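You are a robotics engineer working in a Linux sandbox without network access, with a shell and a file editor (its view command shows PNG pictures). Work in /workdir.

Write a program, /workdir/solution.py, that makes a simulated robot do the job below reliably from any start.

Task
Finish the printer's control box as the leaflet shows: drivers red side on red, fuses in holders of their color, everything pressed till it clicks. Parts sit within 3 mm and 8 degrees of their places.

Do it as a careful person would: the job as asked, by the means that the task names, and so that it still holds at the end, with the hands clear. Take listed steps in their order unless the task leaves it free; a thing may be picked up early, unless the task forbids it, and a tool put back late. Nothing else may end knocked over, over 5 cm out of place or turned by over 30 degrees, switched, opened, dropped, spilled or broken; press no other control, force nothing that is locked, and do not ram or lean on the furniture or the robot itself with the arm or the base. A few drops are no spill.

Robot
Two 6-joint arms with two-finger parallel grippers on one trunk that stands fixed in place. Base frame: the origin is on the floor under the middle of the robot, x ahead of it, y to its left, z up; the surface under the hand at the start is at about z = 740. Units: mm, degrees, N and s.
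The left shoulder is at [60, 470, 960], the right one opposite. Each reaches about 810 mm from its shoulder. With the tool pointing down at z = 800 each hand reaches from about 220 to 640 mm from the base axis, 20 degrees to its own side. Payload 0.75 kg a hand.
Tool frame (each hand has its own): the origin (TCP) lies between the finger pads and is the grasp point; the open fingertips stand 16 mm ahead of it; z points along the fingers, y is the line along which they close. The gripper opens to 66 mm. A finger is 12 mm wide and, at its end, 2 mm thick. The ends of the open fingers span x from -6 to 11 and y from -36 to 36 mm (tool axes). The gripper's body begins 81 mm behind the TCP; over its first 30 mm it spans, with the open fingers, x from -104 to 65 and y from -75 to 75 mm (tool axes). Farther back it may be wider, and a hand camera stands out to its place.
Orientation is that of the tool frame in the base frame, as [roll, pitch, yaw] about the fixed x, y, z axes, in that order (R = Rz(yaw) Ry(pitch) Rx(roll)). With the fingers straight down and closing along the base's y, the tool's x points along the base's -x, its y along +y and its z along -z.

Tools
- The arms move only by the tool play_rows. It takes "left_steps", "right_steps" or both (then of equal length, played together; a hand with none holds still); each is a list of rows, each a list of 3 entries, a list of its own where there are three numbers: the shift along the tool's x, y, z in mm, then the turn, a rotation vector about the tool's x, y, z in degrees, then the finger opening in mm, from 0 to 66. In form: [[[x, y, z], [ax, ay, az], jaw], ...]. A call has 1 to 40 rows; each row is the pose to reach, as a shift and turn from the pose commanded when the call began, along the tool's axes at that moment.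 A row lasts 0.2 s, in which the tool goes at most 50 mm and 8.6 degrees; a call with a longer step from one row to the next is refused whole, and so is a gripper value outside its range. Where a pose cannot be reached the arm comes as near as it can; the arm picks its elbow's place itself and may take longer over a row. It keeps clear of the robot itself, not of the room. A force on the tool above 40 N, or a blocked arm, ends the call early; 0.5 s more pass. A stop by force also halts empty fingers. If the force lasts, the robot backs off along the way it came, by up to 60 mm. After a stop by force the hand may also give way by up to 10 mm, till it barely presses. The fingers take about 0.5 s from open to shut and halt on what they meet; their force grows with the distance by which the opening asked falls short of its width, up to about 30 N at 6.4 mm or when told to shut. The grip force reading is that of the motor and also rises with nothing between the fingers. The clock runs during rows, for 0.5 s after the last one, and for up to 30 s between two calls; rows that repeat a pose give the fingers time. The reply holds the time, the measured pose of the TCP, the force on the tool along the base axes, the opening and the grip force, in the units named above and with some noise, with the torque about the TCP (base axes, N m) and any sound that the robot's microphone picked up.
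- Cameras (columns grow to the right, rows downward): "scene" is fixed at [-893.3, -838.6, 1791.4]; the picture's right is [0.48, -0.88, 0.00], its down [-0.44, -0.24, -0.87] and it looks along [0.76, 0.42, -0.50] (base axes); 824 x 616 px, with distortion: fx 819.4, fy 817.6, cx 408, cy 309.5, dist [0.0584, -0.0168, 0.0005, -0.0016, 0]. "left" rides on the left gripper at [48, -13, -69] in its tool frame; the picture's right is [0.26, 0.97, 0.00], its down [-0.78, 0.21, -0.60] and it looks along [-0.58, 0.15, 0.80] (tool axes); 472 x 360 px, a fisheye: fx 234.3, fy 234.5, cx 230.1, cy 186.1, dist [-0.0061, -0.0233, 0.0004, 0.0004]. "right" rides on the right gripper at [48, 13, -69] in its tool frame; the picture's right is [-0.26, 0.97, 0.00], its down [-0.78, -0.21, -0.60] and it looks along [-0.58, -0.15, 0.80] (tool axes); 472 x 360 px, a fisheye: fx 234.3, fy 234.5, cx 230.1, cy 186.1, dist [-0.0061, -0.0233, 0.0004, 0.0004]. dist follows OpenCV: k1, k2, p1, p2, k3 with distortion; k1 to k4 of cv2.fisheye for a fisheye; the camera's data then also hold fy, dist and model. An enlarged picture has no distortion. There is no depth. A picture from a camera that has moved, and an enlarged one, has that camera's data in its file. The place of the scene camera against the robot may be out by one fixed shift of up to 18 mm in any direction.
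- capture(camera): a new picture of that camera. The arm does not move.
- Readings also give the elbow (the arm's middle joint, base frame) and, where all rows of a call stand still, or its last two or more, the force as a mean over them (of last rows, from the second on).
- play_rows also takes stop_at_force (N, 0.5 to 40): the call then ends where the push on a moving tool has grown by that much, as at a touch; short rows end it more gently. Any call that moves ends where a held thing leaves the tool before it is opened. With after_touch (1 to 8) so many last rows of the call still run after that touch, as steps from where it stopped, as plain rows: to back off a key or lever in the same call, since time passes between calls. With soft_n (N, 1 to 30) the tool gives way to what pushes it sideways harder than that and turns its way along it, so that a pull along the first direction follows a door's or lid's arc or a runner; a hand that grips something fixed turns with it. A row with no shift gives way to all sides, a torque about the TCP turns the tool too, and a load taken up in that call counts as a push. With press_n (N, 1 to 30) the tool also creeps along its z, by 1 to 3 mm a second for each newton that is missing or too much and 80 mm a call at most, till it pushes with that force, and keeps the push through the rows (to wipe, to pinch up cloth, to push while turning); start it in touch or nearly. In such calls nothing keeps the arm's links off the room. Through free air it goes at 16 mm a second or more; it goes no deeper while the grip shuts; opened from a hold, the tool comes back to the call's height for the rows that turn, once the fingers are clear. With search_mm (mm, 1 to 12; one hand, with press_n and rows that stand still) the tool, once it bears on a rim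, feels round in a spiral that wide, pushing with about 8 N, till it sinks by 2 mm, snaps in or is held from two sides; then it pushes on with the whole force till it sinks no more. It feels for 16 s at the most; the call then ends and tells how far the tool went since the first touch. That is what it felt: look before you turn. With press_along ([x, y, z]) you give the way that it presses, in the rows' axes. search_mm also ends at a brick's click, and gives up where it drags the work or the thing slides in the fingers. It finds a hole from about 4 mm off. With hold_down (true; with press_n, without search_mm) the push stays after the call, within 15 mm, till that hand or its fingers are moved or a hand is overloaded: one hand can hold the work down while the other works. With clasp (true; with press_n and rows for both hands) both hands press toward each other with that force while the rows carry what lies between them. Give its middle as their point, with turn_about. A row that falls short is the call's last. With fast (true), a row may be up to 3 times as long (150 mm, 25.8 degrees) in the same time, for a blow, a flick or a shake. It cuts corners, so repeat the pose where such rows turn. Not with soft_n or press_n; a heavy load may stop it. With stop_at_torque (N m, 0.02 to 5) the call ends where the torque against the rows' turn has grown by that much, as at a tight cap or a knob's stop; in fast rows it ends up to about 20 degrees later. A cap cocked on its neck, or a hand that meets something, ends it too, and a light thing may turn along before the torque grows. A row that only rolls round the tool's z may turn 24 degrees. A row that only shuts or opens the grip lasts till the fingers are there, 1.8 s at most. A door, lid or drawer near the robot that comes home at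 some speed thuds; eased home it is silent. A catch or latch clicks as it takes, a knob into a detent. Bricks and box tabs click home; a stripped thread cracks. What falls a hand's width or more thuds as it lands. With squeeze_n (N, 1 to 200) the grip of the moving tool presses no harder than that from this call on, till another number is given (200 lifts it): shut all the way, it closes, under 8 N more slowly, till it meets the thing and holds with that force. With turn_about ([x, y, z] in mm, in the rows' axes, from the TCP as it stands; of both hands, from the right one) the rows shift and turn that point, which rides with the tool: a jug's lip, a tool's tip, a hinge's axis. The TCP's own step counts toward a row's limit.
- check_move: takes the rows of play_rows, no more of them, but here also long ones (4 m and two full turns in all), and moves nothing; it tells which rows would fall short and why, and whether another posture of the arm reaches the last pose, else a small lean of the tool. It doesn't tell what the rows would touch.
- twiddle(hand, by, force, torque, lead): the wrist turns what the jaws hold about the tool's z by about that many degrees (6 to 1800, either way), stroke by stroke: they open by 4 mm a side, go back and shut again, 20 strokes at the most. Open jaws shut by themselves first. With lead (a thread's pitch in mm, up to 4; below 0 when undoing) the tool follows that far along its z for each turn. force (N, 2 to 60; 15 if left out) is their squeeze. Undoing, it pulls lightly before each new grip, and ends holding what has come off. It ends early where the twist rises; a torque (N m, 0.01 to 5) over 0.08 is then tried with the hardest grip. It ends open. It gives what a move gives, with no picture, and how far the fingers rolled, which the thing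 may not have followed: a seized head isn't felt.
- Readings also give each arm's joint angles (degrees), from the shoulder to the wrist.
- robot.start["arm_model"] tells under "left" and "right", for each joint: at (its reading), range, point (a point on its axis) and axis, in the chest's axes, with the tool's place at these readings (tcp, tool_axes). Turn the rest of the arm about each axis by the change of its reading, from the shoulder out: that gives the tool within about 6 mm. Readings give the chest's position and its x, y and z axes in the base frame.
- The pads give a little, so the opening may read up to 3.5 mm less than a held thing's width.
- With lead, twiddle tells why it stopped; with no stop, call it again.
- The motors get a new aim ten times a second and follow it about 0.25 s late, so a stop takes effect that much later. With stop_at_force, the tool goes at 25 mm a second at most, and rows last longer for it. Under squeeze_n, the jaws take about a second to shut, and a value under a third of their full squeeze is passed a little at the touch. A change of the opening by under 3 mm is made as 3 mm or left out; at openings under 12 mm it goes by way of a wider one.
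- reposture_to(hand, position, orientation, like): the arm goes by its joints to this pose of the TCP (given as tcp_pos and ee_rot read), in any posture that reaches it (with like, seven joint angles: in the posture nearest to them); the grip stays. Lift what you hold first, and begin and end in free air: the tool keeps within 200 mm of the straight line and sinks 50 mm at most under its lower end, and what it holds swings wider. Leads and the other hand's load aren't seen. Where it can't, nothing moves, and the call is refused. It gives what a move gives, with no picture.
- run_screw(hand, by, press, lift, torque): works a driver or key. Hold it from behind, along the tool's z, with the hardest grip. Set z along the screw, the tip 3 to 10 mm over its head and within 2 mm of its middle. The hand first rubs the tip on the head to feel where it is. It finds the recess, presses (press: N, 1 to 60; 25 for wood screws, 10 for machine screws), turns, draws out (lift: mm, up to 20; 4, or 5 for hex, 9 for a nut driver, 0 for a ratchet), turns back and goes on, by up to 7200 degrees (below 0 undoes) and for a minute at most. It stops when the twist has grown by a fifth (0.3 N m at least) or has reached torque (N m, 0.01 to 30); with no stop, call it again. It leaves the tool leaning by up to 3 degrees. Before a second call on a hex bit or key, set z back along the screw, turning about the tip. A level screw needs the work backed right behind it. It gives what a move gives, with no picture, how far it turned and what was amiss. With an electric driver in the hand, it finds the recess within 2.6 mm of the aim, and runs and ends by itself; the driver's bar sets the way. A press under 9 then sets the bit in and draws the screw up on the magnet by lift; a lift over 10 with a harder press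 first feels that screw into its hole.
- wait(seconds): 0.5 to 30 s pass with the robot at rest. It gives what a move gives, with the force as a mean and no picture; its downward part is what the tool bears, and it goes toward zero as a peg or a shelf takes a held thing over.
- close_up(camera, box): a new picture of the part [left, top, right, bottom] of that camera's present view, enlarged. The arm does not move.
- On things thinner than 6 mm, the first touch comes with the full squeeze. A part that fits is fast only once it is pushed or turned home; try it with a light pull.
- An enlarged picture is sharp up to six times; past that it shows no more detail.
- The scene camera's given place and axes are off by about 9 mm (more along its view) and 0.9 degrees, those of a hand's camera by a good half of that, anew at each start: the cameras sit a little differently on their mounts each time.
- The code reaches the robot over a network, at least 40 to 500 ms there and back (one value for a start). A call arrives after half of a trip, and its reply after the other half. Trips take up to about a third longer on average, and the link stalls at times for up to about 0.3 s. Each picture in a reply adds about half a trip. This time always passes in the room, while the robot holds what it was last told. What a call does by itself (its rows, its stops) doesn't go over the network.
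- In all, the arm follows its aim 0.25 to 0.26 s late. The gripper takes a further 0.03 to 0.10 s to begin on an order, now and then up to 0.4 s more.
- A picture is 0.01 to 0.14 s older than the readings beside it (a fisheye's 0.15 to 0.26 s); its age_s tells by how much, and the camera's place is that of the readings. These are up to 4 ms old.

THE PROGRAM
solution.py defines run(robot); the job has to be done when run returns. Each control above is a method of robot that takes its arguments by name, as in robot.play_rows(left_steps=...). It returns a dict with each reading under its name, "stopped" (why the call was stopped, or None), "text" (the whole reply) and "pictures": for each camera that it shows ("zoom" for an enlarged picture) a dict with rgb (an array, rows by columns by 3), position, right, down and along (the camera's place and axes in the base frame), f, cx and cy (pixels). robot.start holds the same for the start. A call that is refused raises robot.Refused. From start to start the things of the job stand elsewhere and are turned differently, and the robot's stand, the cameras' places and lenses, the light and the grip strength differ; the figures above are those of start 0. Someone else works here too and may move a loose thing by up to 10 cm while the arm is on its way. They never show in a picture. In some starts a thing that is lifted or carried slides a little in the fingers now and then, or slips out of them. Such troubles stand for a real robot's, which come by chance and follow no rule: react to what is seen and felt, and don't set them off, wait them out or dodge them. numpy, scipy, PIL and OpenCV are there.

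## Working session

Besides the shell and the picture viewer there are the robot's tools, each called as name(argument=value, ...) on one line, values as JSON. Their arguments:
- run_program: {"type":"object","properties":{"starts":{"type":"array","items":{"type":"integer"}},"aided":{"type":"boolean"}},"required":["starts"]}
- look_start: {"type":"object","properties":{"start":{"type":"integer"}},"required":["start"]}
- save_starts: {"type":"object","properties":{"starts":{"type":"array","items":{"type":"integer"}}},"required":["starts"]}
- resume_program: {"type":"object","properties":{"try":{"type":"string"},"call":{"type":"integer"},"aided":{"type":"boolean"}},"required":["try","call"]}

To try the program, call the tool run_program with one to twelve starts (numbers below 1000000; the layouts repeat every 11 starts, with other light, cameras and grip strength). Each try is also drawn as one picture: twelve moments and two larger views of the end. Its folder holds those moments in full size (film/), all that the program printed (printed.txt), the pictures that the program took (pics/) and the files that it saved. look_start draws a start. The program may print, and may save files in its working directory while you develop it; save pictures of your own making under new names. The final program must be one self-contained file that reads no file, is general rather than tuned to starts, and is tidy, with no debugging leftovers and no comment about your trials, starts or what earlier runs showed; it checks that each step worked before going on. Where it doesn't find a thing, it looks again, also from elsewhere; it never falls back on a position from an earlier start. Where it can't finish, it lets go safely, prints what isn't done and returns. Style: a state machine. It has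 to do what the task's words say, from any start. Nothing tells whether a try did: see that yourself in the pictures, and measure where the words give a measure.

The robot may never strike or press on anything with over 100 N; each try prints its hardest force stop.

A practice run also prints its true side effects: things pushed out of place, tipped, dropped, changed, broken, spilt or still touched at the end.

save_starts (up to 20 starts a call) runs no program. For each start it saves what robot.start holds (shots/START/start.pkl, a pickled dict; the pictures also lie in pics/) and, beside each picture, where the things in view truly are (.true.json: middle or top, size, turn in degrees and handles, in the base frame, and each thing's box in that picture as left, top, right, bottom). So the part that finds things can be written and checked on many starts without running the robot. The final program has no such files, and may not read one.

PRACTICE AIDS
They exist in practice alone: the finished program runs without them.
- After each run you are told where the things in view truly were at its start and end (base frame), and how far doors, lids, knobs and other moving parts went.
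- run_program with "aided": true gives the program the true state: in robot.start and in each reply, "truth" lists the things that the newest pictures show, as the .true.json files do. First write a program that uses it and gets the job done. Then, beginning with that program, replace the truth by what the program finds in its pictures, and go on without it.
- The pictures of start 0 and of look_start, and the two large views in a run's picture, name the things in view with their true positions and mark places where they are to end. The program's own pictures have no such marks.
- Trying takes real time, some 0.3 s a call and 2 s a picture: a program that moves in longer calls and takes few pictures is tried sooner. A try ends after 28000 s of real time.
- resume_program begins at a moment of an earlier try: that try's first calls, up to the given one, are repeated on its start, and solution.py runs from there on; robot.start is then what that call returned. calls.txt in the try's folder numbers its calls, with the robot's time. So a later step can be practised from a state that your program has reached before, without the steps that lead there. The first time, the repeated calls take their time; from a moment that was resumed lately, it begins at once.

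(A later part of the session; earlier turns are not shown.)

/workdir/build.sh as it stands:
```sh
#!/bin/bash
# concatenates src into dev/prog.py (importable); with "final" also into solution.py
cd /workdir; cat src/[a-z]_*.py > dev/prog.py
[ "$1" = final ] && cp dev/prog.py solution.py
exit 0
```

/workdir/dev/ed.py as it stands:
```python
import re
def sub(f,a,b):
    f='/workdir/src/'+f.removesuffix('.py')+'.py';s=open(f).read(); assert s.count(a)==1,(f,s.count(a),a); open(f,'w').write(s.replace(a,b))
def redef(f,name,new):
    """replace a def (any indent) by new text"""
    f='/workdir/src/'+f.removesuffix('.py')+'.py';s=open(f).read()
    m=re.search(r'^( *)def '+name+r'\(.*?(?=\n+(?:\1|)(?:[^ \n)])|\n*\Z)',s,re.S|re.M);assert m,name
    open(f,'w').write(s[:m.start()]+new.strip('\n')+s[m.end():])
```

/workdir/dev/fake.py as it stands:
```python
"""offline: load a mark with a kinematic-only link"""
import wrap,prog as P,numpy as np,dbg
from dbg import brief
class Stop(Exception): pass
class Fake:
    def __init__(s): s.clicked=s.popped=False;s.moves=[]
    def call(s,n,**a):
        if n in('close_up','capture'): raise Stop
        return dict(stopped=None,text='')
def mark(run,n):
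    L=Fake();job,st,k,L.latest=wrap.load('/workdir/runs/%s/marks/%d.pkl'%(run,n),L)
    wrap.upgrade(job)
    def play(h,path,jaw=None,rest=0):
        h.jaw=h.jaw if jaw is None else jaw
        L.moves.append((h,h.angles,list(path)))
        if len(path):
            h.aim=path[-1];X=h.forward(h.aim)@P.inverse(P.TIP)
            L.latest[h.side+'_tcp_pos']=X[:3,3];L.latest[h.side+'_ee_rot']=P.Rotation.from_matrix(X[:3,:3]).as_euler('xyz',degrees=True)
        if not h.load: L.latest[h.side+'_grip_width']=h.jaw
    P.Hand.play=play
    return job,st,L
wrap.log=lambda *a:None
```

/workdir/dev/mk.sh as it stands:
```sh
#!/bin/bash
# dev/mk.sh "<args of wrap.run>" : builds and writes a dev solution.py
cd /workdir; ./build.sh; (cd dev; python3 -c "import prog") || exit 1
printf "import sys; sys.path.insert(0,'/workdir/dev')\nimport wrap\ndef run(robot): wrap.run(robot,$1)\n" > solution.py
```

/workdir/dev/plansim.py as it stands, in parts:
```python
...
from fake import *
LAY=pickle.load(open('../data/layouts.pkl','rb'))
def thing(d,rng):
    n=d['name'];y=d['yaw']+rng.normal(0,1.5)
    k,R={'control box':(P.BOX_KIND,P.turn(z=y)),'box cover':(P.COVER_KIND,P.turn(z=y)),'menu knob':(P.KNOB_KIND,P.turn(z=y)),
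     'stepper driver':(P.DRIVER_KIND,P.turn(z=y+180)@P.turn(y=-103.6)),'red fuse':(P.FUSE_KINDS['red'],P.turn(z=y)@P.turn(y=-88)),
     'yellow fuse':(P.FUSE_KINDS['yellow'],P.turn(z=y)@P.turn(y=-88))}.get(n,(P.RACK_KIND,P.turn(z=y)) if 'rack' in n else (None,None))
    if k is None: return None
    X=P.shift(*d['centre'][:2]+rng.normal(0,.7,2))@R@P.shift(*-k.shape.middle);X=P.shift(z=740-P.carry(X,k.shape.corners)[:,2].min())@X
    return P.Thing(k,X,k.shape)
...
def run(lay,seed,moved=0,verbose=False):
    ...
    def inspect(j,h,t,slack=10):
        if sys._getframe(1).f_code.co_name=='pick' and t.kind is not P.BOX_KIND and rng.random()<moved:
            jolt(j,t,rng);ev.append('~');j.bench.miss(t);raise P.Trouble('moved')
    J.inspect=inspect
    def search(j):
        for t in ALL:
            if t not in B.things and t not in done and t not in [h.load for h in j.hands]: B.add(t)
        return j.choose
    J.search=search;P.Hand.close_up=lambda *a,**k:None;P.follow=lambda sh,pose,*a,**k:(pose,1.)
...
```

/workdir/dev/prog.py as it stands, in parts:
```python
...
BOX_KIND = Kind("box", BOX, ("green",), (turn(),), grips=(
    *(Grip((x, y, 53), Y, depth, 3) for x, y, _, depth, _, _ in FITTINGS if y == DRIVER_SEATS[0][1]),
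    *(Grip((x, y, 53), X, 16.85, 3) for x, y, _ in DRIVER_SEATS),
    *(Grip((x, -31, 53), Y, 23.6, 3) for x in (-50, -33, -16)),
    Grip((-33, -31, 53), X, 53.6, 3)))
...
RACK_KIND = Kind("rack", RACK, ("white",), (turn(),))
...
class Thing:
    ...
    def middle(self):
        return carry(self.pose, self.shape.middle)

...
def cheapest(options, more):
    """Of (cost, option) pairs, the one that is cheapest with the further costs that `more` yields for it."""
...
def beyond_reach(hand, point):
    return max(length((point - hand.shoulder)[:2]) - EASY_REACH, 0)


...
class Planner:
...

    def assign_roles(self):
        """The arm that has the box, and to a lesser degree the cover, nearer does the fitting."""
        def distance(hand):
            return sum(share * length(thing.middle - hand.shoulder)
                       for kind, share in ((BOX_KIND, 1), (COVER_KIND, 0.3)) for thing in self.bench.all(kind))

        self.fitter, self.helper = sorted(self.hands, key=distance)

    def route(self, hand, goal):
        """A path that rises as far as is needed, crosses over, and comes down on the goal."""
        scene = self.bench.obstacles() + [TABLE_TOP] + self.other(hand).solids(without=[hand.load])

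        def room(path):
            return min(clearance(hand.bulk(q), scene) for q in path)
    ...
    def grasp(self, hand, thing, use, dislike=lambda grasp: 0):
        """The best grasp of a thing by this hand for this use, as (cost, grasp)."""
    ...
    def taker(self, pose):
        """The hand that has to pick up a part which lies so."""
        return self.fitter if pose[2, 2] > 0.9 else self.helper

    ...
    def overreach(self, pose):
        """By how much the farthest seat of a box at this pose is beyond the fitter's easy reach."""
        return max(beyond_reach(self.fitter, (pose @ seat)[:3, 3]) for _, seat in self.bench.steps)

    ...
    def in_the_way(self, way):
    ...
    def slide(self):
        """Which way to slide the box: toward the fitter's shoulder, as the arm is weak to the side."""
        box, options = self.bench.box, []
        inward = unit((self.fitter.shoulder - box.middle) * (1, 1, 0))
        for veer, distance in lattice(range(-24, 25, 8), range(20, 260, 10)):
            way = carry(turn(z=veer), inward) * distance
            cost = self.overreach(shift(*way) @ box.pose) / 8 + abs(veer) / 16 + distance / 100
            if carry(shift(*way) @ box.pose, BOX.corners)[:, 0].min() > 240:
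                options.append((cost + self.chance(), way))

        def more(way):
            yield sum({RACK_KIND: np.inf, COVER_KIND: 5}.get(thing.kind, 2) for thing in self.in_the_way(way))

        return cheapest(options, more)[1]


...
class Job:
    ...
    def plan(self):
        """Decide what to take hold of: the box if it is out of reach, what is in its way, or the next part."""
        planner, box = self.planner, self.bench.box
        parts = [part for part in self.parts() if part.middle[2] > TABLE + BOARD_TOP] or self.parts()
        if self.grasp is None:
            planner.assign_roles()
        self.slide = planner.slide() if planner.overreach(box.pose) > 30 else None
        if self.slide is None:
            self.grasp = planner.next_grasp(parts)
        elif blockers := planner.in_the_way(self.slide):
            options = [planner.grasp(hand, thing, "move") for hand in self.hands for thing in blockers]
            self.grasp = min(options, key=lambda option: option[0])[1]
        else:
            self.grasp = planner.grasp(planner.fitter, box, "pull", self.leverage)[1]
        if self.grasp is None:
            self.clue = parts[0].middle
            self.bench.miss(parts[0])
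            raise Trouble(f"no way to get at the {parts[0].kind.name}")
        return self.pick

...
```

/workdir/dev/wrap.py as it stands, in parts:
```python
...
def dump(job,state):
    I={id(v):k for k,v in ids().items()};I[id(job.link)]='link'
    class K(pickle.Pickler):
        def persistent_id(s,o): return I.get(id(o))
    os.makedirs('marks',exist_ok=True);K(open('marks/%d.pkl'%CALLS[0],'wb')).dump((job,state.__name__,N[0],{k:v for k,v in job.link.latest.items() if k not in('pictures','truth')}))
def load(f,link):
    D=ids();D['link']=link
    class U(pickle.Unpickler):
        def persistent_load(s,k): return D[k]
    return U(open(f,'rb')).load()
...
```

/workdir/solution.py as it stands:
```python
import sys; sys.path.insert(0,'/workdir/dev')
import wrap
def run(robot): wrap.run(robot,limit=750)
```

```bash
cd /workdir/dev; sed -i "s/j.bench.miss(t);raise/j.clue=t.middle;j.bench.miss(t);raise/; s/        return j.choose$/        j.clue=None;return j.choose/" plansim.py; grep -n "job.grasp=" plansim.py | cut -c1-80; cat > t1.py <<'E'
from plansim import *
f=P.Planner.assign_roles
def g(s): f(s);print('roles',s.fitter.side,[(t.kind.name,t.middle.round()) for t in s.bench.things if t.shape.large])
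P.Planner.assign_roles=g
job=run(5,1,.15,True)
print([(d['name'][:9],d['centre'][:2]) for d in LAY[5]][8:])
E
python3 t1.py | cut -c1-200
```

```text
24:    job.grasp=job.slide=None;B=job.bench=job.planner.bench=P.Bench();job.plan
rmove:cov (528.5 -166.3 783.0 | 180.0 0.0 -76.1) tilt 0 skew 0 30 [ -84.  -214.1    0. ]
rmove:cov (527.8 -168.2 783.0 | 180.0 0.0 -76.7) tilt 0 skew 0 30 [ -84.  -214.1    0. ]
rpull:box (494.7 46.6 792.0 | -180.0 32.0 -99.9) tilt 32 skew 0 22.3 [ -87.6 -223.4    0. ]
lpass:dri (384.9 380.6 740.9 | 180.0 0.0 158.9) tilt 0 skew 0 20.4 None
lpass:dri (587.4 372.6 740.9 | 180.0 0.0 83.8) tilt 0 skew 0 20.4 None
lpass:dri (586.3 374.9 740.9 | 180.0 0.0 84.8) tilt 0 skew 0 20.4 None
lpass:dri (633.9 417.0 741.9 | 180.0 16.0 149.5) tilt 16 skew 0 20.4 None
lpass:red (632.9 53.5 743.7 | 180.0 40.0 133.9) tilt 40 skew 24 18.4 None
lpass:yel (614.7 259.2 741.2 | 180.0 -8.0 64.3) tilt 8 skew 24 18.4 None
rfit:cov (503.3 -385.7 780.5 | 180.0 -0.0 -171.4) tilt 0 skew 0 30 None
rfit:kno (280.4 -38.9 745.1 | -180.0 0.0 -174.1) tilt 0 skew 0 24.4 None
L5 s1 left 0 moves 2 t14 H[66 29 16 16] !roles right [('box', array([477.,  76., 784.])), ('cover', array([ 525., -169.,  768.])), ('cover', array([ 526., -167.,  768.]))] rmove:cov rmove:cov ~ rpull:
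[('menu knob', [280.0, -40.0]), ('fuse rack', [647.0, 305.0]), ('stepper d', [587.0, 378.0]), ('yellow fu', [616.0, 258.0]), ('box cover', [525.0, -168.0]), ('menu knob', [280.0, -39.0])]
```

```bash
cd /workdir/dev; cat > e1.py <<'E'
from ed import *
import pickle,numpy as np
L=pickle.load(open('../data/layouts.pkl','rb'))
for k,v in L.items():
    o=[]
    for d in v:
        if not any(e['name']==d['name'] and np.linalg.norm(np.subtract(e['centre'],d['centre']))<6 for e in o): o.append(d)
    L[k]=o;print(k,len(v),len(o),end='; ')
pickle.dump(L,open('../data/layouts.pkl','wb'))
redef('f_plan','assign_roles','''    def assign_roles(self):
        """Make that arm the fitter with which the least has to be moved about."""
        def work(hands):
            self.fitter, self.helper = hands
            box = self.bench.box
            parts = [thing for thing in self.bench.things if thing.kind not in (BOX_KIND, RACK_KIND)]
            cost = sum(min(beyond_reach(self.taker(part.pose), part.middle) / 50, 2) for part in parts)
            if self.overreach(box.pose) > 30:
                cost += self.slide()[0] + self.grasp(self.fitter, box, "pull")[0] / 2
            return cost

        self.fitter, self.helper = min(self.hands, self.hands[::-1], key=work)
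''')
sub('f_plan','''        """Which way to slide the box: toward the fitter's shoulder, as the arm is weak to the side."""''','''        """(cost, way) to slide the box: toward the fitter's shoulder, as the arm is weak to the side."""''')
sub('f_plan','''for thing in self.in_the_way(way))

        return cheapest(options, more)[1]''','''for thing in self.in_the_way(way))

        return cheapest(options, more)''')
sub('g_job','planner.slide() if','planner.slide()[1] if')
E
python3 e1.py; ../build.sh; cat > t1.py <<'E'
from plansim import *
import builtins
def mn(*a,**k):
    if 'key' in k and k['key'].__name__=='work': sys.__stdout__.write(' '.join('%s %.1f'%(h[0].side,k['key'](h)) for h in a)+'  ')
    return builtins.min(*a,**k)
P.min=mn
for l in eval(sys.argv[1]): run(l,4,0)
E
export OMP_NUM_THREADS=1; (python3 t1.py "range(6)" > /tmp/a.txt 2>&1 & python3 t1.py "range(6,11)" > /tmp/b.txt 2>&1; wait); echo; cat /tmp/a.txt /tmp/b.txt | sed 's/move:/./g' | cut -c1-220
```

```text
0 10 10; 1 12 10; 2 11 11; 3 11 11; 4 12 10; 5 14 10; 6 10 10; 7 12 10; 8 11 10; 9 10 10; 10 11 9; 
left inf right 17.0  L0 s4 left 0 moves 3 t19 H[80 30 16 16] r.kno r.dri r.dri rpull:box
left 18.5 right 10.0  L1 s4 left 0 moves 3 t56 H[68 26 16 16] rpull:box l.dri r.red l.kno
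left 21.4 right 12.9  L2 s4 left 0 moves 1 t19 H[73 25 16 16] r.dri rpull:box
left 28.6 right 11.6  L3 s4 left 0 moves 3 t22 H[72 23 16 16] r.dri r.kno rpull:box r.red
left 24.1 right 12.5  L4 s4 left 0 moves 2 t19 H[73 29 16 16] r.kno r.cov rpull:box
left 16.2 right 16.6  L5 s4 left 0 moves 7 t38 H[73 27 16 16] lpull:box l.dri l.dri l.dri l.dri l.red l.yel r.cov
left 24.3 right 8.0  L6 s4 left 0 moves 2 t12 H[92 25 16 16] l.red r.cov
left 20.8 right inf  L7 s4 left 0 moves 7 t44 H[62 25 16 16] l.dri lpull:box l.dri l.dri l.red l.yel r.cov r.kno
left 27.4 right 14.4  L8 s4 left 0 moves 3 t23 H[75 28 16 16] r.kno r.cov rpull:box l.red
left 28.1 right 10.7  L9 s4 left 0 moves 1 t15 H[72 30 16 16] r.kno rpull:box
left 34.1 right 10.7  L10 s4 left 0 moves 1 t15 H[62 30 16 16] r.kno rpull:box
```

```bash
cd /workdir; sed -i 's|part.middle) / 50, 2)|part.middle) / 35, 3)|' src/f_plan.py; dev/mk.sh "limit=1000,drops=[[0,2,4,5,-3,7],[1,3,4,5,6,-4],[0,1,4,5,6,7,-5]]"; cat solution.py
```

```text
import sys; sys.path.insert(0,'/workdir/dev')
import wrap
def run(robot): wrap.run(robot,limit=1000,drops=[[0,2,4,5,-3,7],[1,3,4,5,6,-4],[0,1,4,5,6,7,-5]])
```

run_program(starts=[44,45,46,47,48,49,50,51,52,53,54], aided=true)

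```text
start 44: the program ran to its end; ended at 2487 s after 841 calls; force stops 2, the hardest at 40 N; side effects: none; picture: runs/037_start44/film.png
truly, at the start (base frame, mm): control box middle [620.0, -102.0, 784.0], turned 90.0 degrees; stepper driver middle [300.0, 68.0, 747.0], turned -118.0 degrees; stepper driver middle [480.0, 91.0, 747.0], turned 145.0 degrees; stepper driver middle [496.0, -108.0, 747.0], turned 156.0 degrees; stepper driver middle [422.0, -118.0, 747.0], turned -45.0 degrees; red fuse middle [593.0, 170.0, 743.0], turned -141.0 degrees; yellow fuse middle [495.0, 133.0, 743.0], turned -180.0 degrees; box cover middle [550.0, -367.0, 768.0], turned 28.0 degrees; menu knob middle [428.0, -229.0, 749.0], turned -43.0 degrees; fuse rack middle [647.0, 105.0, 746.0], turned -90.0 degrees
truly, at the end (base frame, mm): control box middle [396.0, -162.0, 784.0], turned 97.0 degrees; stepper driver middle [378.0, -199.0, 800.0], turned 97.0 degrees; stepper driver middle [375.0, -171.0, 800.0], turned 97.0 degrees; red fuse middle [369.0, -117.0, 798.0], turned -83.0 degrees; yellow fuse middle [365.0, -96.0, 798.0], turned -85.0 degrees; box cover middle [396.0, -162.0, 808.0], turned 97.0 degrees; menu knob middle [420.0, -98.0, 828.0], turned 149.0 degrees
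c136 align: the right hand has lost the driver
c151 pick: the right hand stopped: stopped in row 1 (right hand): the force on the tool passed its limit at 40 N (the readings are from after the stop); the commanded pose is now the measured one
c219 align: the right hand has lost the driver
c387 align: the right hand has lost the red fuse
c407 set_down: the left hand stopped: stopped in row 5 (left hand): the force on the tool passed its limit at 40 N (the readings are from after the stop); the commanded pose is now the measured one
c419 audit: a driver has come loose
c461 pick: the right hand closed to 0.0 mm, not 5.9 mm
c471 pick: the right hand closed to 0.0 mm, not 5.9 mm
c477 pick: the red fuse can't be gripped as it lies
c561 align: the right hand has lost the yellow fuse
c576 pick: the right hand closed to 0.0 mm, not 5.9 mm
c582 pick: the yellow fuse can't be gripped as it lies
c605 pick: the yellow fuse can't be gripped as it lies
c692 audit: a driver has come loose
c729 align: the right hand has lost the cover
c769 align: the right hand has lost the knob
end c841 left 0 real 4605

start 45: the program ran to its end; ended at 2561 s after 1044 calls; force stops 0; side effects: cb knob is still touched; picture: runs/037_start45/film.png
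truly, at the start (base frame, mm): control box middle [394.0, -30.0, 784.0], turned 90.0 degrees; stepper driver middle [464.0, 196.0, 747.0], turned -76.0 degrees; stepper driver middle [473.0, 131.0, 747.0], turned 112.0 degrees; stepper driver middle [674.0, 122.0, 747.0], turned 80.0 degrees; stepper driver middle [533.0, -23.0, 747.0], turned -67.0 degrees; red fuse middle [533.0, -72.0, 743.0], turned -3.0 degrees; yellow fuse middle [295.0, 82.0, 743.0], turned -165.0 degrees; box cover middle [557.0, -237.0, 768.0], turned -174.0 degrees; menu knob middle [536.0, 97.0, 749.0], turned 33.0 degrees; fuse rack middle [647.0, 205.0, 746.0], turned -90.0 degrees
truly, at the end (base frame, mm): control box middle [327.0, -106.0, 784.0], turned 97.0 degrees; stepper driver middle [309.0, -143.0, 800.0], turned 96.0 degrees; stepper driver middle [313.0, -171.0, 800.0], turned 97.0 degrees; stepper driver middle [303.0, -87.0, 800.0], turned 97.0 degrees; stepper driver middle [306.0, -115.0, 800.0], turned 97.0 degrees; red fuse middle [300.0, -62.0, 798.0], turned 97.0 degrees; box cover middle [327.0, -106.0, 808.0], turned 96.0 degrees; menu knob middle [348.0, -46.0, 842.0], turned 162.0 degrees; fuse rack middle [647.0, 205.0, 746.0], turned -90.0 degrees; leaflet middle [868.0, -60.0, 873.0], turned -94.0 degrees
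c107 align: the right hand has lost the driver
c172 align: the right hand has lost the driver
c353 align: the right hand has lost the red fuse
c368 pick: the left hand closed to 25.7 mm, not 18.4 mm
c451 align: the right hand has lost the yellow fuse
c510 audit: a yellow fuse has come loose
c549 align: the right hand has lost the cover
c611 align: the right hand has lost the knob
c776 align: the knob can't be lined up
c902 align: the knob can't be lined up
c1044 align: the knob can't be lined up
end c1044 left 1 real 5574

start 46: the program ran to its end; ended at 2282 s after 1002 calls; force stops 2, the hardest at 40 N; side effects: cb fuse red is still touched; picture: runs/037_start46/film.png
truly, at the start (base frame, mm): control box middle [547.0, 0.0, 784.0], turned -90.0 degrees; stepper driver middle [581.0, -128.0, 747.0], turned 20.0 degrees; stepper driver middle [310.0, 141.0, 747.0], turned -142.0 degrees; stepper driver middle [361.0, 56.0, 747.0], turned -167.0 degrees; red fuse middle [613.0, 271.0, 743.0], turned -52.0 degrees; yellow fuse middle [478.0, 201.0, 743.0], turned 172.0 degrees; box cover middle [546.0, -393.0, 768.0], turned -96.0 degrees; menu knob middle [345.0, 0.0, 749.0], turned 99.0 degrees; fuse rack middle [647.0, 205.0, 746.0], turned -90.0 degrees
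truly, at the end (base frame, mm): control box middle [421.0, -176.0, 784.0], turned -99.0 degrees; stepper driver middle [341.0, 190.0, 751.0], turned 106.0 degrees; stepper driver middle [449.0, -145.0, 800.0], turned -99.0 degrees; stepper driver middle [443.0, -182.0, 800.0], turned 81.0 degrees; stepper driver middle [439.0, -201.0, 800.0], turned -99.0 degrees; red fuse middle [549.0, -58.0, 916.0], turned 24.0 degrees; yellow fuse middle [478.0, 201.0, 743.0], turned 172.0 degrees; box cover middle [546.0, -393.0, 768.0], turned -96.0 degrees; menu knob middle [345.0, 0.0, 749.0], turned 99.0 degrees; leaflet middle [798.0, -100.0, 873.0], turned -96.0 degrees; fuse rack middle [647.0, 205.0, 746.0], turned -90.0 degrees
ded pose is now the measured one
c193 recover: reposture_to was refused: it found no way there; nothing moved
c195 recover: the left hand stopped: stopped in row 6 (left hand): the force on the tool passed its limit at 40 N (the readings are from after the stop) (hand on the other arm); the commanded pose is now the measured one
c198 recover: reposture_to was refused: it found no way there; nothing moved
c230 hand_over: the right hand closed to 14.5 mm, not 9.0 mm
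c233 recover: reposture_to was refused: it found no way there; nothing moved
c249 hand_over: the right hand closed to 14.5 mm, not 9.0 mm
c252 recover: reposture_to was refused: it found no way there; nothing moved
c293 align: the right hand has lost the driver
c300 pick: the driver is not where it was
c401 hand_over: the right hand closed to 14.5 mm, not 9.0 mm
c404 recover: reposture_to was refused: it found no way there; nothing moved
c419 hand_over: the right hand closed to 14.5 mm, not 9.0 mm
c422 recover: reposture_to was refused: it found no way there; nothing moved
c426 recover: the right hand stopped: out of reach
c431 recover: reposture_to was refused: it found no way there; nothing moved
c435 recover: reposture_to was refused: it found no way there; nothing moved
c461 hand_over: the right hand closed to 14.7 mm, not 9.0 mm
c464 recover: reposture_to was refused: it found no way there; nothing moved
c468 recover: the right hand stopped: out of reach
c473 recover: reposture_to was refused: it found no way there; nothing moved
c486 hand_over: the right hand closed to 14.5 mm, not 9.0 mm
c489 recover: reposture_to was refused: it found no way there; nothing moved
c524 offer: the right hand has lost the driver
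c568 pick: the right hand closed to 14.5 mm, not 9.0 mm
c578 pick: the right hand closed to 14.7 mm, not 9.0 mm
c588 pick: the right hand closed to 14.7 mm, not 9.0 mm
c598 pick: the right hand closed to 14.5 mm, not 9.0 mm
c608 pick: the right hand closed to 19.1 mm, not 14.0 mm
c680 align: the right hand has lost the red fuse
c718 press: the red fuse did not click
c742 press: the red fuse did not click
c755 align: the red fuse can't be made out
c767 align: the red fuse can't be made out
c808 press: the red fuse did not click
c856 align: the red fuse can't be lined up
c888 press: the red fuse did not click
c915 press: the red fuse did not click
c930 pick: the red fuse can't be gripped as it lies
c1002 hand_over: the right hand closed to 16.0 mm, not 5.9 mm
end c1002 left 6 real 4675

start 47: the program ran to its end; ended at 1963 s after 659 calls; force stops 0; side effects: none; picture: runs/037_start47/film.png
truly, at the start (base frame, mm): control box middle [531.0, -99.0, 784.0], turned 75.0 degrees; stepper driver middle [401.0, 172.0, 747.0], turned -53.0 degrees; stepper driver middle [379.0, -76.0, 747.0], turned -139.0 degrees; stepper driver middle [336.0, 53.0, 747.0], turned 111.0 degrees; stepper driver middle [417.0, 50.0, 747.0], turned 153.0 degrees; red fuse middle [580.0, -232.0, 743.0], turned 111.0 degrees; yellow fuse middle [421.0, 105.0, 743.0], turned 110.0 degrees; box cover middle [530.0, -371.0, 768.0], turned -25.0 degrees; menu knob middle [371.0, -156.0, 749.0], turned 95.0 degrees; fuse rack middle [647.0, 105.0, 746.0], turned -90.0 degrees; leaflet middle [803.0, 27.0, 873.0], turned -90.0 degrees
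truly, at the end (base frame, mm): control box middle [366.0, -143.0, 784.0], turned 83.0 degrees; stepper driver middle [336.0, -203.0, 800.0], turned 83.0 degrees; stepper driver middle [347.0, -120.0, 800.0], turned 83.0 degrees; stepper driver middle [340.0, -175.0, 800.0], turned 83.0 degrees; stepper driver middle [343.0, -147.0, 800.0], turned 83.0 degrees; red fuse middle [349.0, -94.0, 798.0], turned 84.0 degrees; yellow fuse middle [352.0, -72.0, 798.0], turned -97.0 degrees; box cover middle [366.0, -143.0, 808.0], turned 83.0 degrees; menu knob middle [404.0, -87.0, 828.0], turned 97.0 degrees
c140 align: the right hand has lost the driver
c253 align: the right hand has lost the driver
c390 align: the right hand has lost the red fuse
c504 align: the right hand has lost the yellow fuse
c613 align: the right hand has lost the knob
end c659 left 0 real 3694

start 48: the program ran to its end; ended at 1800 s after 677 calls; force stops 0; side effects: none; picture: runs/037_start48/film.png
truly, at the start (base frame, mm): control box middle [555.0, -6.0, 784.0], turned -7.0 degrees; stepper driver middle [585.0, 391.0, 747.0], turned 8.0 degrees; stepper driver middle [470.0, 272.0, 747.0], turned 56.0 degrees; stepper driver middle [392.0, 126.0, 747.0], turned -59.0 degrees; stepper driver middle [453.0, 120.0, 747.0], turned 126.0 degrees; red fuse middle [492.0, 318.0, 743.0], turned -119.0 degrees; yellow fuse middle [581.0, 220.0, 743.0], turned 45.0 degrees; box cover middle [553.0, -211.0, 768.0], turned -102.0 degrees; menu knob middle [408.0, -92.0, 749.0], turned 123.0 degrees; fuse rack middle [647.0, 255.0, 746.0], turned -90.0 degrees
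truly, at the end (base frame, mm): control box middle [384.0, -164.0, 784.0], turned -11.0 degrees; stepper driver middle [382.0, -141.0, 800.0], turned -11.0 degrees; stepper driver middle [409.0, -146.0, 800.0], turned -11.0 degrees; stepper driver middle [354.0, -135.0, 800.0], turned -11.0 degrees; red fuse middle [434.0, -151.0, 798.0], turned -11.0 degrees; yellow fuse middle [456.0, -155.0, 798.0], turned 168.0 degrees; box cover middle [384.0, -164.0, 808.0], turned -11.0 degrees; menu knob middle [437.0, -205.0, 828.0], turned 142.0 degrees
c155 align: the right hand has lost the driver
c260 align: the right hand has lost the driver
c385 align: the right hand has lost the red fuse
c491 align: the right hand has lost the yellow fuse
c507 pick: the right hand stopped: stopped in row 4 (right hand): the held thing left the tool; the commanded pose is now the measured one
c516 pick: the yellow fuse can't be gripped as it lies
c650 align: the right hand has lost the knob
end c677 left 0 real 3433

start 49: the program ran to its end; ended at 2626 s after 1008 calls; force stops 2, the hardest at 47 N; side effects: cb fuse yellow is still touched; picture: runs/037_start49/film.png
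truly, at the start (base frame, mm): control box middle [477.0, 75.0, 784.0], turned -99.0 degrees; stepper driver middle [628.0, 420.0, 747.0], turned 148.0 degrees; stepper driver middle [587.0, 378.0, 747.0], turned 83.0 degrees; stepper driver middle [388.0, 380.0, 747.0], turned -20.0 degrees; stepper driver middle [612.0, 127.0, 747.0], turned 103.0 degrees; red fuse middle [631.0, 56.0, 743.0], turned 109.0 degrees; yellow fuse middle [616.0, 258.0, 743.0], turned -94.0 degrees; box cover middle [525.0, -168.0, 768.0], turned -77.0 degrees; menu knob middle [280.0, -39.0, 749.0], turned -115.0 degrees
truly, at the end (base frame, mm): control box middle [383.0, -222.0, 784.0], turned -94.0 degrees; stepper driver middle [405.0, -217.0, 800.0], turned -94.0 degrees; stepper driver middle [408.0, -189.0, 800.0], turned -94.0 degrees; stepper driver middle [410.0, -161.0, 800.0], turned -94.0 degrees; stepper driver middle [403.0, -245.0, 800.0], turned -95.0 degrees; red fuse middle [401.0, -271.0, 798.0], turned -94.0 degrees; yellow fuse middle [398.0, -292.0, 807.0], turned -92.0 degrees; box cover middle [548.0, -332.0, 768.0], turned -151.0 degrees; menu knob middle [280.0, -39.0, 749.0], turned -115.0 degrees
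c185 align: the right hand has lost the driver
c294 align: the right hand has lost the driver
c360 align: the right hand has lost the red fuse
c436 audit: a red fuse has come loose
c441 pick: the red fuse is not where it was
c453 plan: no way to get at the red fuse
c476 set_down: the right hand stopped: stopped in row 5 (right hand): the held thing left the tool; the commanded pose is now the measured one
c505 offer: the box is not where it was
c579 align: the red fuse can't be lined up
c620 press: the right hand stopped: stopped in row 3 (right hand): the force on the tool passed its limit at 47 N (the readings are from after the stop); the commanded pose is now the measured one
c643 press: the right hand stopped: stopped in row 2 (right hand): the force on the tool passed its limit at 47 N (the readings are from after the stop); the commanded pose is now the measured one
c659 pick: the red fuse can't be gripped as it lies
c734 hand_over: the yellow fuse can't be handed over as it is held
c739 hand_over: the yellow fuse can't be handed over as it is held
c784 align: the right hand has lost the yellow fuse
c821 press: the yellow fuse did not click
c845 press: the yellow fuse did not click
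c857 align: the yellow fuse can't be made out
c870 align: the yellow fuse can't be made out
c927 press: the yellow fuse did not click
c966 press: the yellow fuse did not click
c990 press: the yellow fuse did not click
end c1008 left 3 real 5373

start 50: the program ran to its end; ended at 2065 s after 719 calls; force stops 1, the hardest at 40 N; side effects: none; picture: runs/037_start50/film.png
truly, at the start (base frame, mm): control box middle [391.0, -71.0, 784.0], turned -35.0 degrees; stepper driver middle [512.0, 93.0, 747.0], turned 105.0 degrees; stepper driver middle [464.0, 201.0, 747.0], turned 63.0 degrees; stepper driver middle [551.0, 108.0, 747.0], turned -177.0 degrees; stepper driver middle [554.0, 177.0, 747.0], turned -151.0 degrees; red fuse middle [562.0, 30.0, 743.0], turned -40.0 degrees; yellow fuse middle [465.0, 77.0, 743.0], turned -103.0 degrees; box cover middle [647.0, -108.0, 768.0], turned 99.0 degrees; menu knob middle [448.0, -246.0, 749.0], turned 59.0 degrees; fuse rack middle [647.0, 205.0, 746.0], turned -90.0 degrees
truly, at the end (base frame, mm): control box middle [387.0, -78.0, 784.0], turned -37.0 degrees; stepper driver middle [395.0, -56.0, 800.0], turned -38.0 degrees; stepper driver middle [350.0, -22.0, 800.0], turned -38.0 degrees; stepper driver middle [417.0, -73.0, 800.0], turned -38.0 degrees; stepper driver middle [373.0, -39.0, 800.0], turned -38.0 degrees; red fuse middle [437.0, -89.0, 798.0], turned 140.0 degrees; yellow fuse middle [455.0, -103.0, 798.0], turned 142.0 degrees; box cover middle [387.0, -78.0, 808.0], turned -38.0 degrees; menu knob middle [416.0, -139.0, 828.0], turned 38.0 degrees
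c92 align: the right hand has lost the driver
c181 align: the right hand has lost the driver
c368 align: the right hand has lost the red fuse
c401 pick: the left hand stopped: stopped in row 4 (left hand): the force on the tool passed its limit at 40 N (the readings are from after the stop); the commanded pose is now the measured one
c485 align: the right hand has lost the yellow fuse
c599 align: the right hand has lost the cover
c649 align: the right hand has lost the knob
end c719 left 0 real 3890

start 51: the program ran to its end; ended at 2059 s after 734 calls; force stops 0; side effects: none; picture: runs/037_start51/film.png
truly, at the start (base frame, mm): control box middle [596.0, 125.0, 784.0], turned 160.0 degrees; stepper driver middle [524.0, -7.0, 747.0], turned -109.0 degrees; stepper driver middle [401.0, 171.0, 747.0], turned -122.0 degrees; stepper driver middle [524.0, 338.0, 747.0], turned 165.0 degrees; stepper driver middle [627.0, 328.0, 747.0], turned -164.0 degrees; red fuse middle [670.0, 422.0, 743.0], turned 114.0 degrees; yellow fuse middle [564.0, 290.0, 743.0], turned -96.0 degrees; box cover middle [599.0, -141.0, 768.0], turned 4.0 degrees; menu knob middle [472.0, -71.0, 749.0], turned 0.0 degrees
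truly, at the end (base frame, mm): control box middle [434.0, 229.0, 784.0], turned 157.0 degrees; stepper driver middle [458.0, 195.0, 800.0], turned 157.0 degrees; stepper driver middle [484.0, 184.0, 800.0], turned 156.0 degrees; stepper driver middle [432.0, 206.0, 800.0], turned 158.0 degrees; stepper driver middle [406.0, 217.0, 800.0], turned 158.0 degrees; red fuse middle [377.0, 252.0, 789.0], turned 117.0 degrees; yellow fuse middle [362.0, 236.0, 798.0], turned 157.0 degrees; box cover middle [599.0, -141.0, 768.0], turned 4.0 degrees; menu knob middle [472.0, -71.0, 749.0], turned 0.0 degrees
c194 align: the left hand has lost the driver
c286 release: the driver stands 1.4 mm above its seat
c355 align: the left hand has lost the driver
c471 align: the left hand has lost the red fuse
c486 pick: the left hand stopped: stopped in row 5 (left hand): the held thing left the tool; the commanded pose is now the measured one
c496 audit: a driver has come loose
c534 pick: the red fuse can't be gripped as it lies
c538 plan: no way to get at the red fuse
c545 plan: no way to get at the red fuse
c553 pick: the red fuse can't be gripped as it lies
c557 plan: no way to get at the red fuse
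c564 plan: no way to get at the red fuse
c572 pick: the red fuse can't be gripped as it lies
c576 plan: no way to get at the red fuse
c585 pick: the red fuse can't be gripped as it lies
c589 plan: no way to get at the red fuse
c596 plan: no way to get at the red fuse
c603 plan: no way to get at the red fuse
c616 pick: the left hand closed to 0.0 mm, not 18.4 mm
c707 audit: a yellow fuse has come loose
end c734 left 3 real 4313

start 52: the program ran to its end; ended at 2040 s after 1075 calls; force stops 0; side effects: none; picture: runs/037_start52/film.png
truly, at the start (base frame, mm): control box middle [538.0, 22.0, 784.0], turned 7.0 degrees; stepper driver middle [444.0, 215.0, 747.0], turned 54.0 degrees; stepper driver middle [531.0, 206.0, 747.0], turned 87.0 degrees; stepper driver middle [344.0, 87.0, 747.0], turned -130.0 degrees; stepper driver middle [544.0, 155.0, 747.0], turned -30.0 degrees; red fuse middle [637.0, 197.0, 743.0], turned -52.0 degrees; yellow fuse middle [493.0, 140.0, 743.0], turned 21.0 degrees; box cover middle [510.0, -222.0, 768.0], turned -103.0 degrees; menu knob middle [326.0, -43.0, 749.0], turned -67.0 degrees; fuse rack middle [647.0, 305.0, 746.0], turned -90.0 degrees
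truly, at the end (base frame, mm): control box middle [385.0, -148.0, 784.0], turned 4.0 degrees; stepper driver middle [377.0, -127.0, 800.0], turned 3.0 degrees; stepper driver middle [192.0, -169.0, 747.0], turned 13.0 degrees; stepper driver middle [349.0, -128.0, 800.0], turned 3.0 degrees; stepper driver middle [321.0, -130.0, 800.0], turned 3.0 degrees; yellow fuse middle [493.0, 140.0, 743.0], turned 21.0 degrees; box cover middle [527.0, -303.0, 768.0], turned -176.0 degrees; menu knob middle [368.0, -314.0, 749.0], turned -80.0 degrees
c138 align: the right hand has lost the driver
c387 align: the right hand has lost the driver
c654 Not found: driver.
c756 Not found: driver.
c861 Not found: driver.
c967 Not found: driver.
c1075 Not found: driver.
end c1075 left 5 real 4350

start 53: the program ran to its end; ended at 1991 s after 753 calls; force stops 0; side effects: none; picture: runs/037_start53/film.png
truly, at the start (base frame, mm): control box middle [568.0, -65.0, 784.0], turned -53.0 degrees; stepper driver middle [554.0, 107.0, 747.0], turned -141.0 degrees; stepper driver middle [312.0, 98.0, 747.0], turned -93.0 degrees; stepper driver middle [538.0, 211.0, 747.0], turned 18.0 degrees; stepper driver middle [615.0, 234.0, 747.0], turned -65.0 degrees; red fuse middle [426.0, 42.0, 743.0], turned 123.0 degrees; yellow fuse middle [479.0, 143.0, 743.0], turned -136.0 degrees; box cover middle [581.0, -317.0, 768.0], turned -106.0 degrees; menu knob middle [403.0, -240.0, 749.0], turned 122.0 degrees; fuse rack middle [647.0, 155.0, 746.0], turned -90.0 degrees
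truly, at the end (base frame, mm): control box middle [365.0, -124.0, 784.0], turned -63.0 degrees; stepper driver middle [394.0, -133.0, 800.0], turned -63.0 degrees; stepper driver middle [356.0, -58.0, 800.0], turned -65.0 degrees; stepper driver middle [369.0, -83.0, 800.0], turned -64.0 degrees; stepper driver middle [382.0, -108.0, 800.0], turned -63.0 degrees; red fuse middle [405.0, -157.0, 798.0], turned -62.0 degrees; yellow fuse middle [415.0, -176.0, 798.0], turned -66.0 degrees; box cover middle [365.0, -124.0, 808.0], turned -63.0 degrees; menu knob middle [365.0, -192.0, 828.0], turned 137.0 degrees
c171 align: the right hand has lost the driver
c258 hand_over: the driver can't be handed over as it is held
c282 align: the right hand has lost the driver
c383 align: the right hand has lost the red fuse
c461 pick: the red fuse can't be gripped as it lies
c574 align: the right hand has lost the yellow fuse
c592 set_down: the right hand stopped: stopped in row 6 (right hand): the held thing left the tool; the commanded pose is now the measured one
c599 plan: no way to get at the yellow fuse
c692 align: the right hand has lost the cover
end c753 left 0 real 3977

start 54: the program ran to its end; ended at 2003 s after 732 calls; force stops 0; side effects: none; picture: runs/037_start54/film.png
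truly, at the start (base frame, mm): control box middle [631.0, -68.0, 784.0], turned 17.0 degrees; stepper driver middle [329.0, -42.0, 747.0], turned -98.0 degrees; stepper driver middle [325.0, -95.0, 747.0], turned -15.0 degrees; stepper driver middle [483.0, 88.0, 747.0], turned 104.0 degrees; stepper driver middle [533.0, 131.0, 747.0], turned 84.0 degrees; red fuse middle [510.0, 172.0, 743.0], turned -149.0 degrees; yellow fuse middle [419.0, 162.0, 743.0], turned -81.0 degrees; box cover middle [540.0, -425.0, 768.0], turned -154.0 degrees; menu knob middle [496.0, -257.0, 749.0], turned -147.0 degrees
truly, at the end (base frame, mm): control box middle [430.0, -219.0, 784.0], turned 14.0 degrees; stepper driver middle [364.0, -213.0, 800.0], turned 15.0 degrees; stepper driver middle [418.0, -199.0, 800.0], turned 14.0 degrees; red fuse middle [470.0, -186.0, 798.0], turned -167.0 degrees; yellow fuse middle [492.0, -180.0, 798.0], turned 14.0 degrees; box cover middle [430.0, -219.0, 808.0], turned 14.0 degrees; menu knob middle [496.0, -234.0, 828.0], turned -55.0 degrees
c48 pick: the knob is not where it was
c114 align: the right hand has lost the driver
c219 align: the right hand has lost the driver
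c311 audit: a driver has come loose
c367 align: the right hand has lost the red fuse
c400 pick: the right hand closed to 0.0 mm, not 5.9 mm
c406 pick: the red fuse can't be gripped as it lies
c508 align: the right hand has lost the yellow fuse
c521 pick: the right hand closed to 0.0 mm, not 18.4 mm
c549 pick: the right hand closed to 17.9 mm, not 5.9 mm
c556 pick: the yellow fuse can't be gripped as it lies
c661 align: the right hand has lost the knob
end c732 left 0 real 3872
```

```bash
cd /workdir; cp -r src src_037
awk '/^RELEASE/{n++} {print} /^!! recover: the left/{exit}' runs/037_start46/log.txt | tail -62 | grep -v "sight_part\|^CHOOSE\|line_up\|glide" | cut -c1-150
```

```text
   close_on failed c114 right miss [ 0.8  2.6  0.6 -0.2 -0.   0.5] w 14.5 F [ -5.6 -11.8   0.3] op 25
!! hand_over: the right hand closed to 14.5 mm, not 9.0 mm
RECOVER c114 t270 real497
!! recover: reposture_to was refused: it found no way there; nothing moved
RECOVER c117 t274 real504
   #33 c124 measure_hold DRIVER 0.53 (358.9 205.9 846.7 | 12.4 -46.2 61.1)
   measure_hold (-2.0 0.8 -7.5 | -5.1 74.9 -7.2) w 19.5
HAND_OVER c124 t283 real523
   #34 c128 hand_over DRIVER 0.64 (482.6 89.8 801.0 | -20.3 -53.3 97.0)
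   close_on failed c133 right miss [-0.2  2.3  0.6 -0.2 -0.2  0.5] w 14.5 F [-1.7 -2.1  3.2] op 25
!! hand_over: the right hand closed to 14.5 mm, not 9.0 mm
RECOVER c133 t314 real578
!! recover: reposture_to was refused: it found no way there; nothing moved
RECOVER c136 t318 real583
   #35 c143 measure_hold DRIVER 0.61 (471.1 112.4 814.3 | -7.8 -57.7 86.8)
   measure_hold (-2.4 0.9 -7.0 | -2.9 74.6 -4.6) w 19.5
SET_DOWN c143 t328 real603
   #36 c146 measure_hold DRIVER 0.57 (432.6 107.3 775.0 | -168.7 -78.0 129.3)
   measure_hold (-2.0 0.4 -7.8 | 6.5 74.6 5.6) w 19.5
PLAN c151 t352 real650
   plan left pass driver (433.5 103.9 743.8 | -177.4 -8.0 139.3) tilt 8 skew 0 w 20.4 34.4 slide None
PICK c151 t352 real650
   #37 c153 inspect DRIVER 0.82 (436.0 102.2 750.5 | -179.6 -76.4 139.2)
   close_on c156 left miss [ 0.6 -0.5  0.2  0.2  0.1  0. ] w 19.5 F [-3.2  3.6  3.9] op 34
   #38 c158 measure_hold DRIVER 0.69 (429.4 109.3 773.7 | 178.6 -79.2 141.1)
   measure_hold (-2.6 0.3 -7.8 | -1.0 68.9 -1.1) w 19.5
HAND_OVER c158 t363 real670
   #39 c161 hand_over DRIVER 0.68 (396.5 160.9 819.2 | 9.0 -51.8 71.2)
   close_on failed c164 right miss [ 0.4  1.6  0.8 -0.1  0.   0.2] w 14.5 F [-5.1 -7.9  3.3] op 25
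!! hand_over: the right hand closed to 14.5 mm, not 9.0 mm
RECOVER c164 t384 real710
!! recover: reposture_to was refused: it found no way there; nothing moved
RECOVER c167 t388 real718
   #40 c174 measure_hold DRIVER 0.62 (386.1 184.4 846.5 | 19.6 -54.1 66.0)
   measure_hold (-2.7 0.3 -7.9 | 1.8 68.9 1.8) w 19.5
HAND_OVER c174 t397 real740
   #41 c178 hand_over DRIVER 0.67 (457.2 37.9 805.0 | 9.9 -52.0 61.0)
   close_on failed c182 right miss [-0.1  2.   0.6 -0.  -0.2  0.3] w 14.5 F [-3.5 -4.   2.8] op 25
!! hand_over: the right hand closed to 14.5 mm, not 9.0 mm
RECOVER c182 t422 real788
!! recover: reposture_to was refused: it found no way there; nothing moved
RECOVER c185 t426 real796
!! recover: reposture_to was refused: it found no way there; nothing moved
RECOVER c188 t429 real804
   c190 stopped stopped in row 3 (left hand): the force on the tool passed its limit at 40 N (the readings are from after the stop) (hand on the other
!! recover: the left hand stopped: stopped in row 3 (left hand): the force on the tool passed its limit at 40 N (the readings are from after the stop)
```

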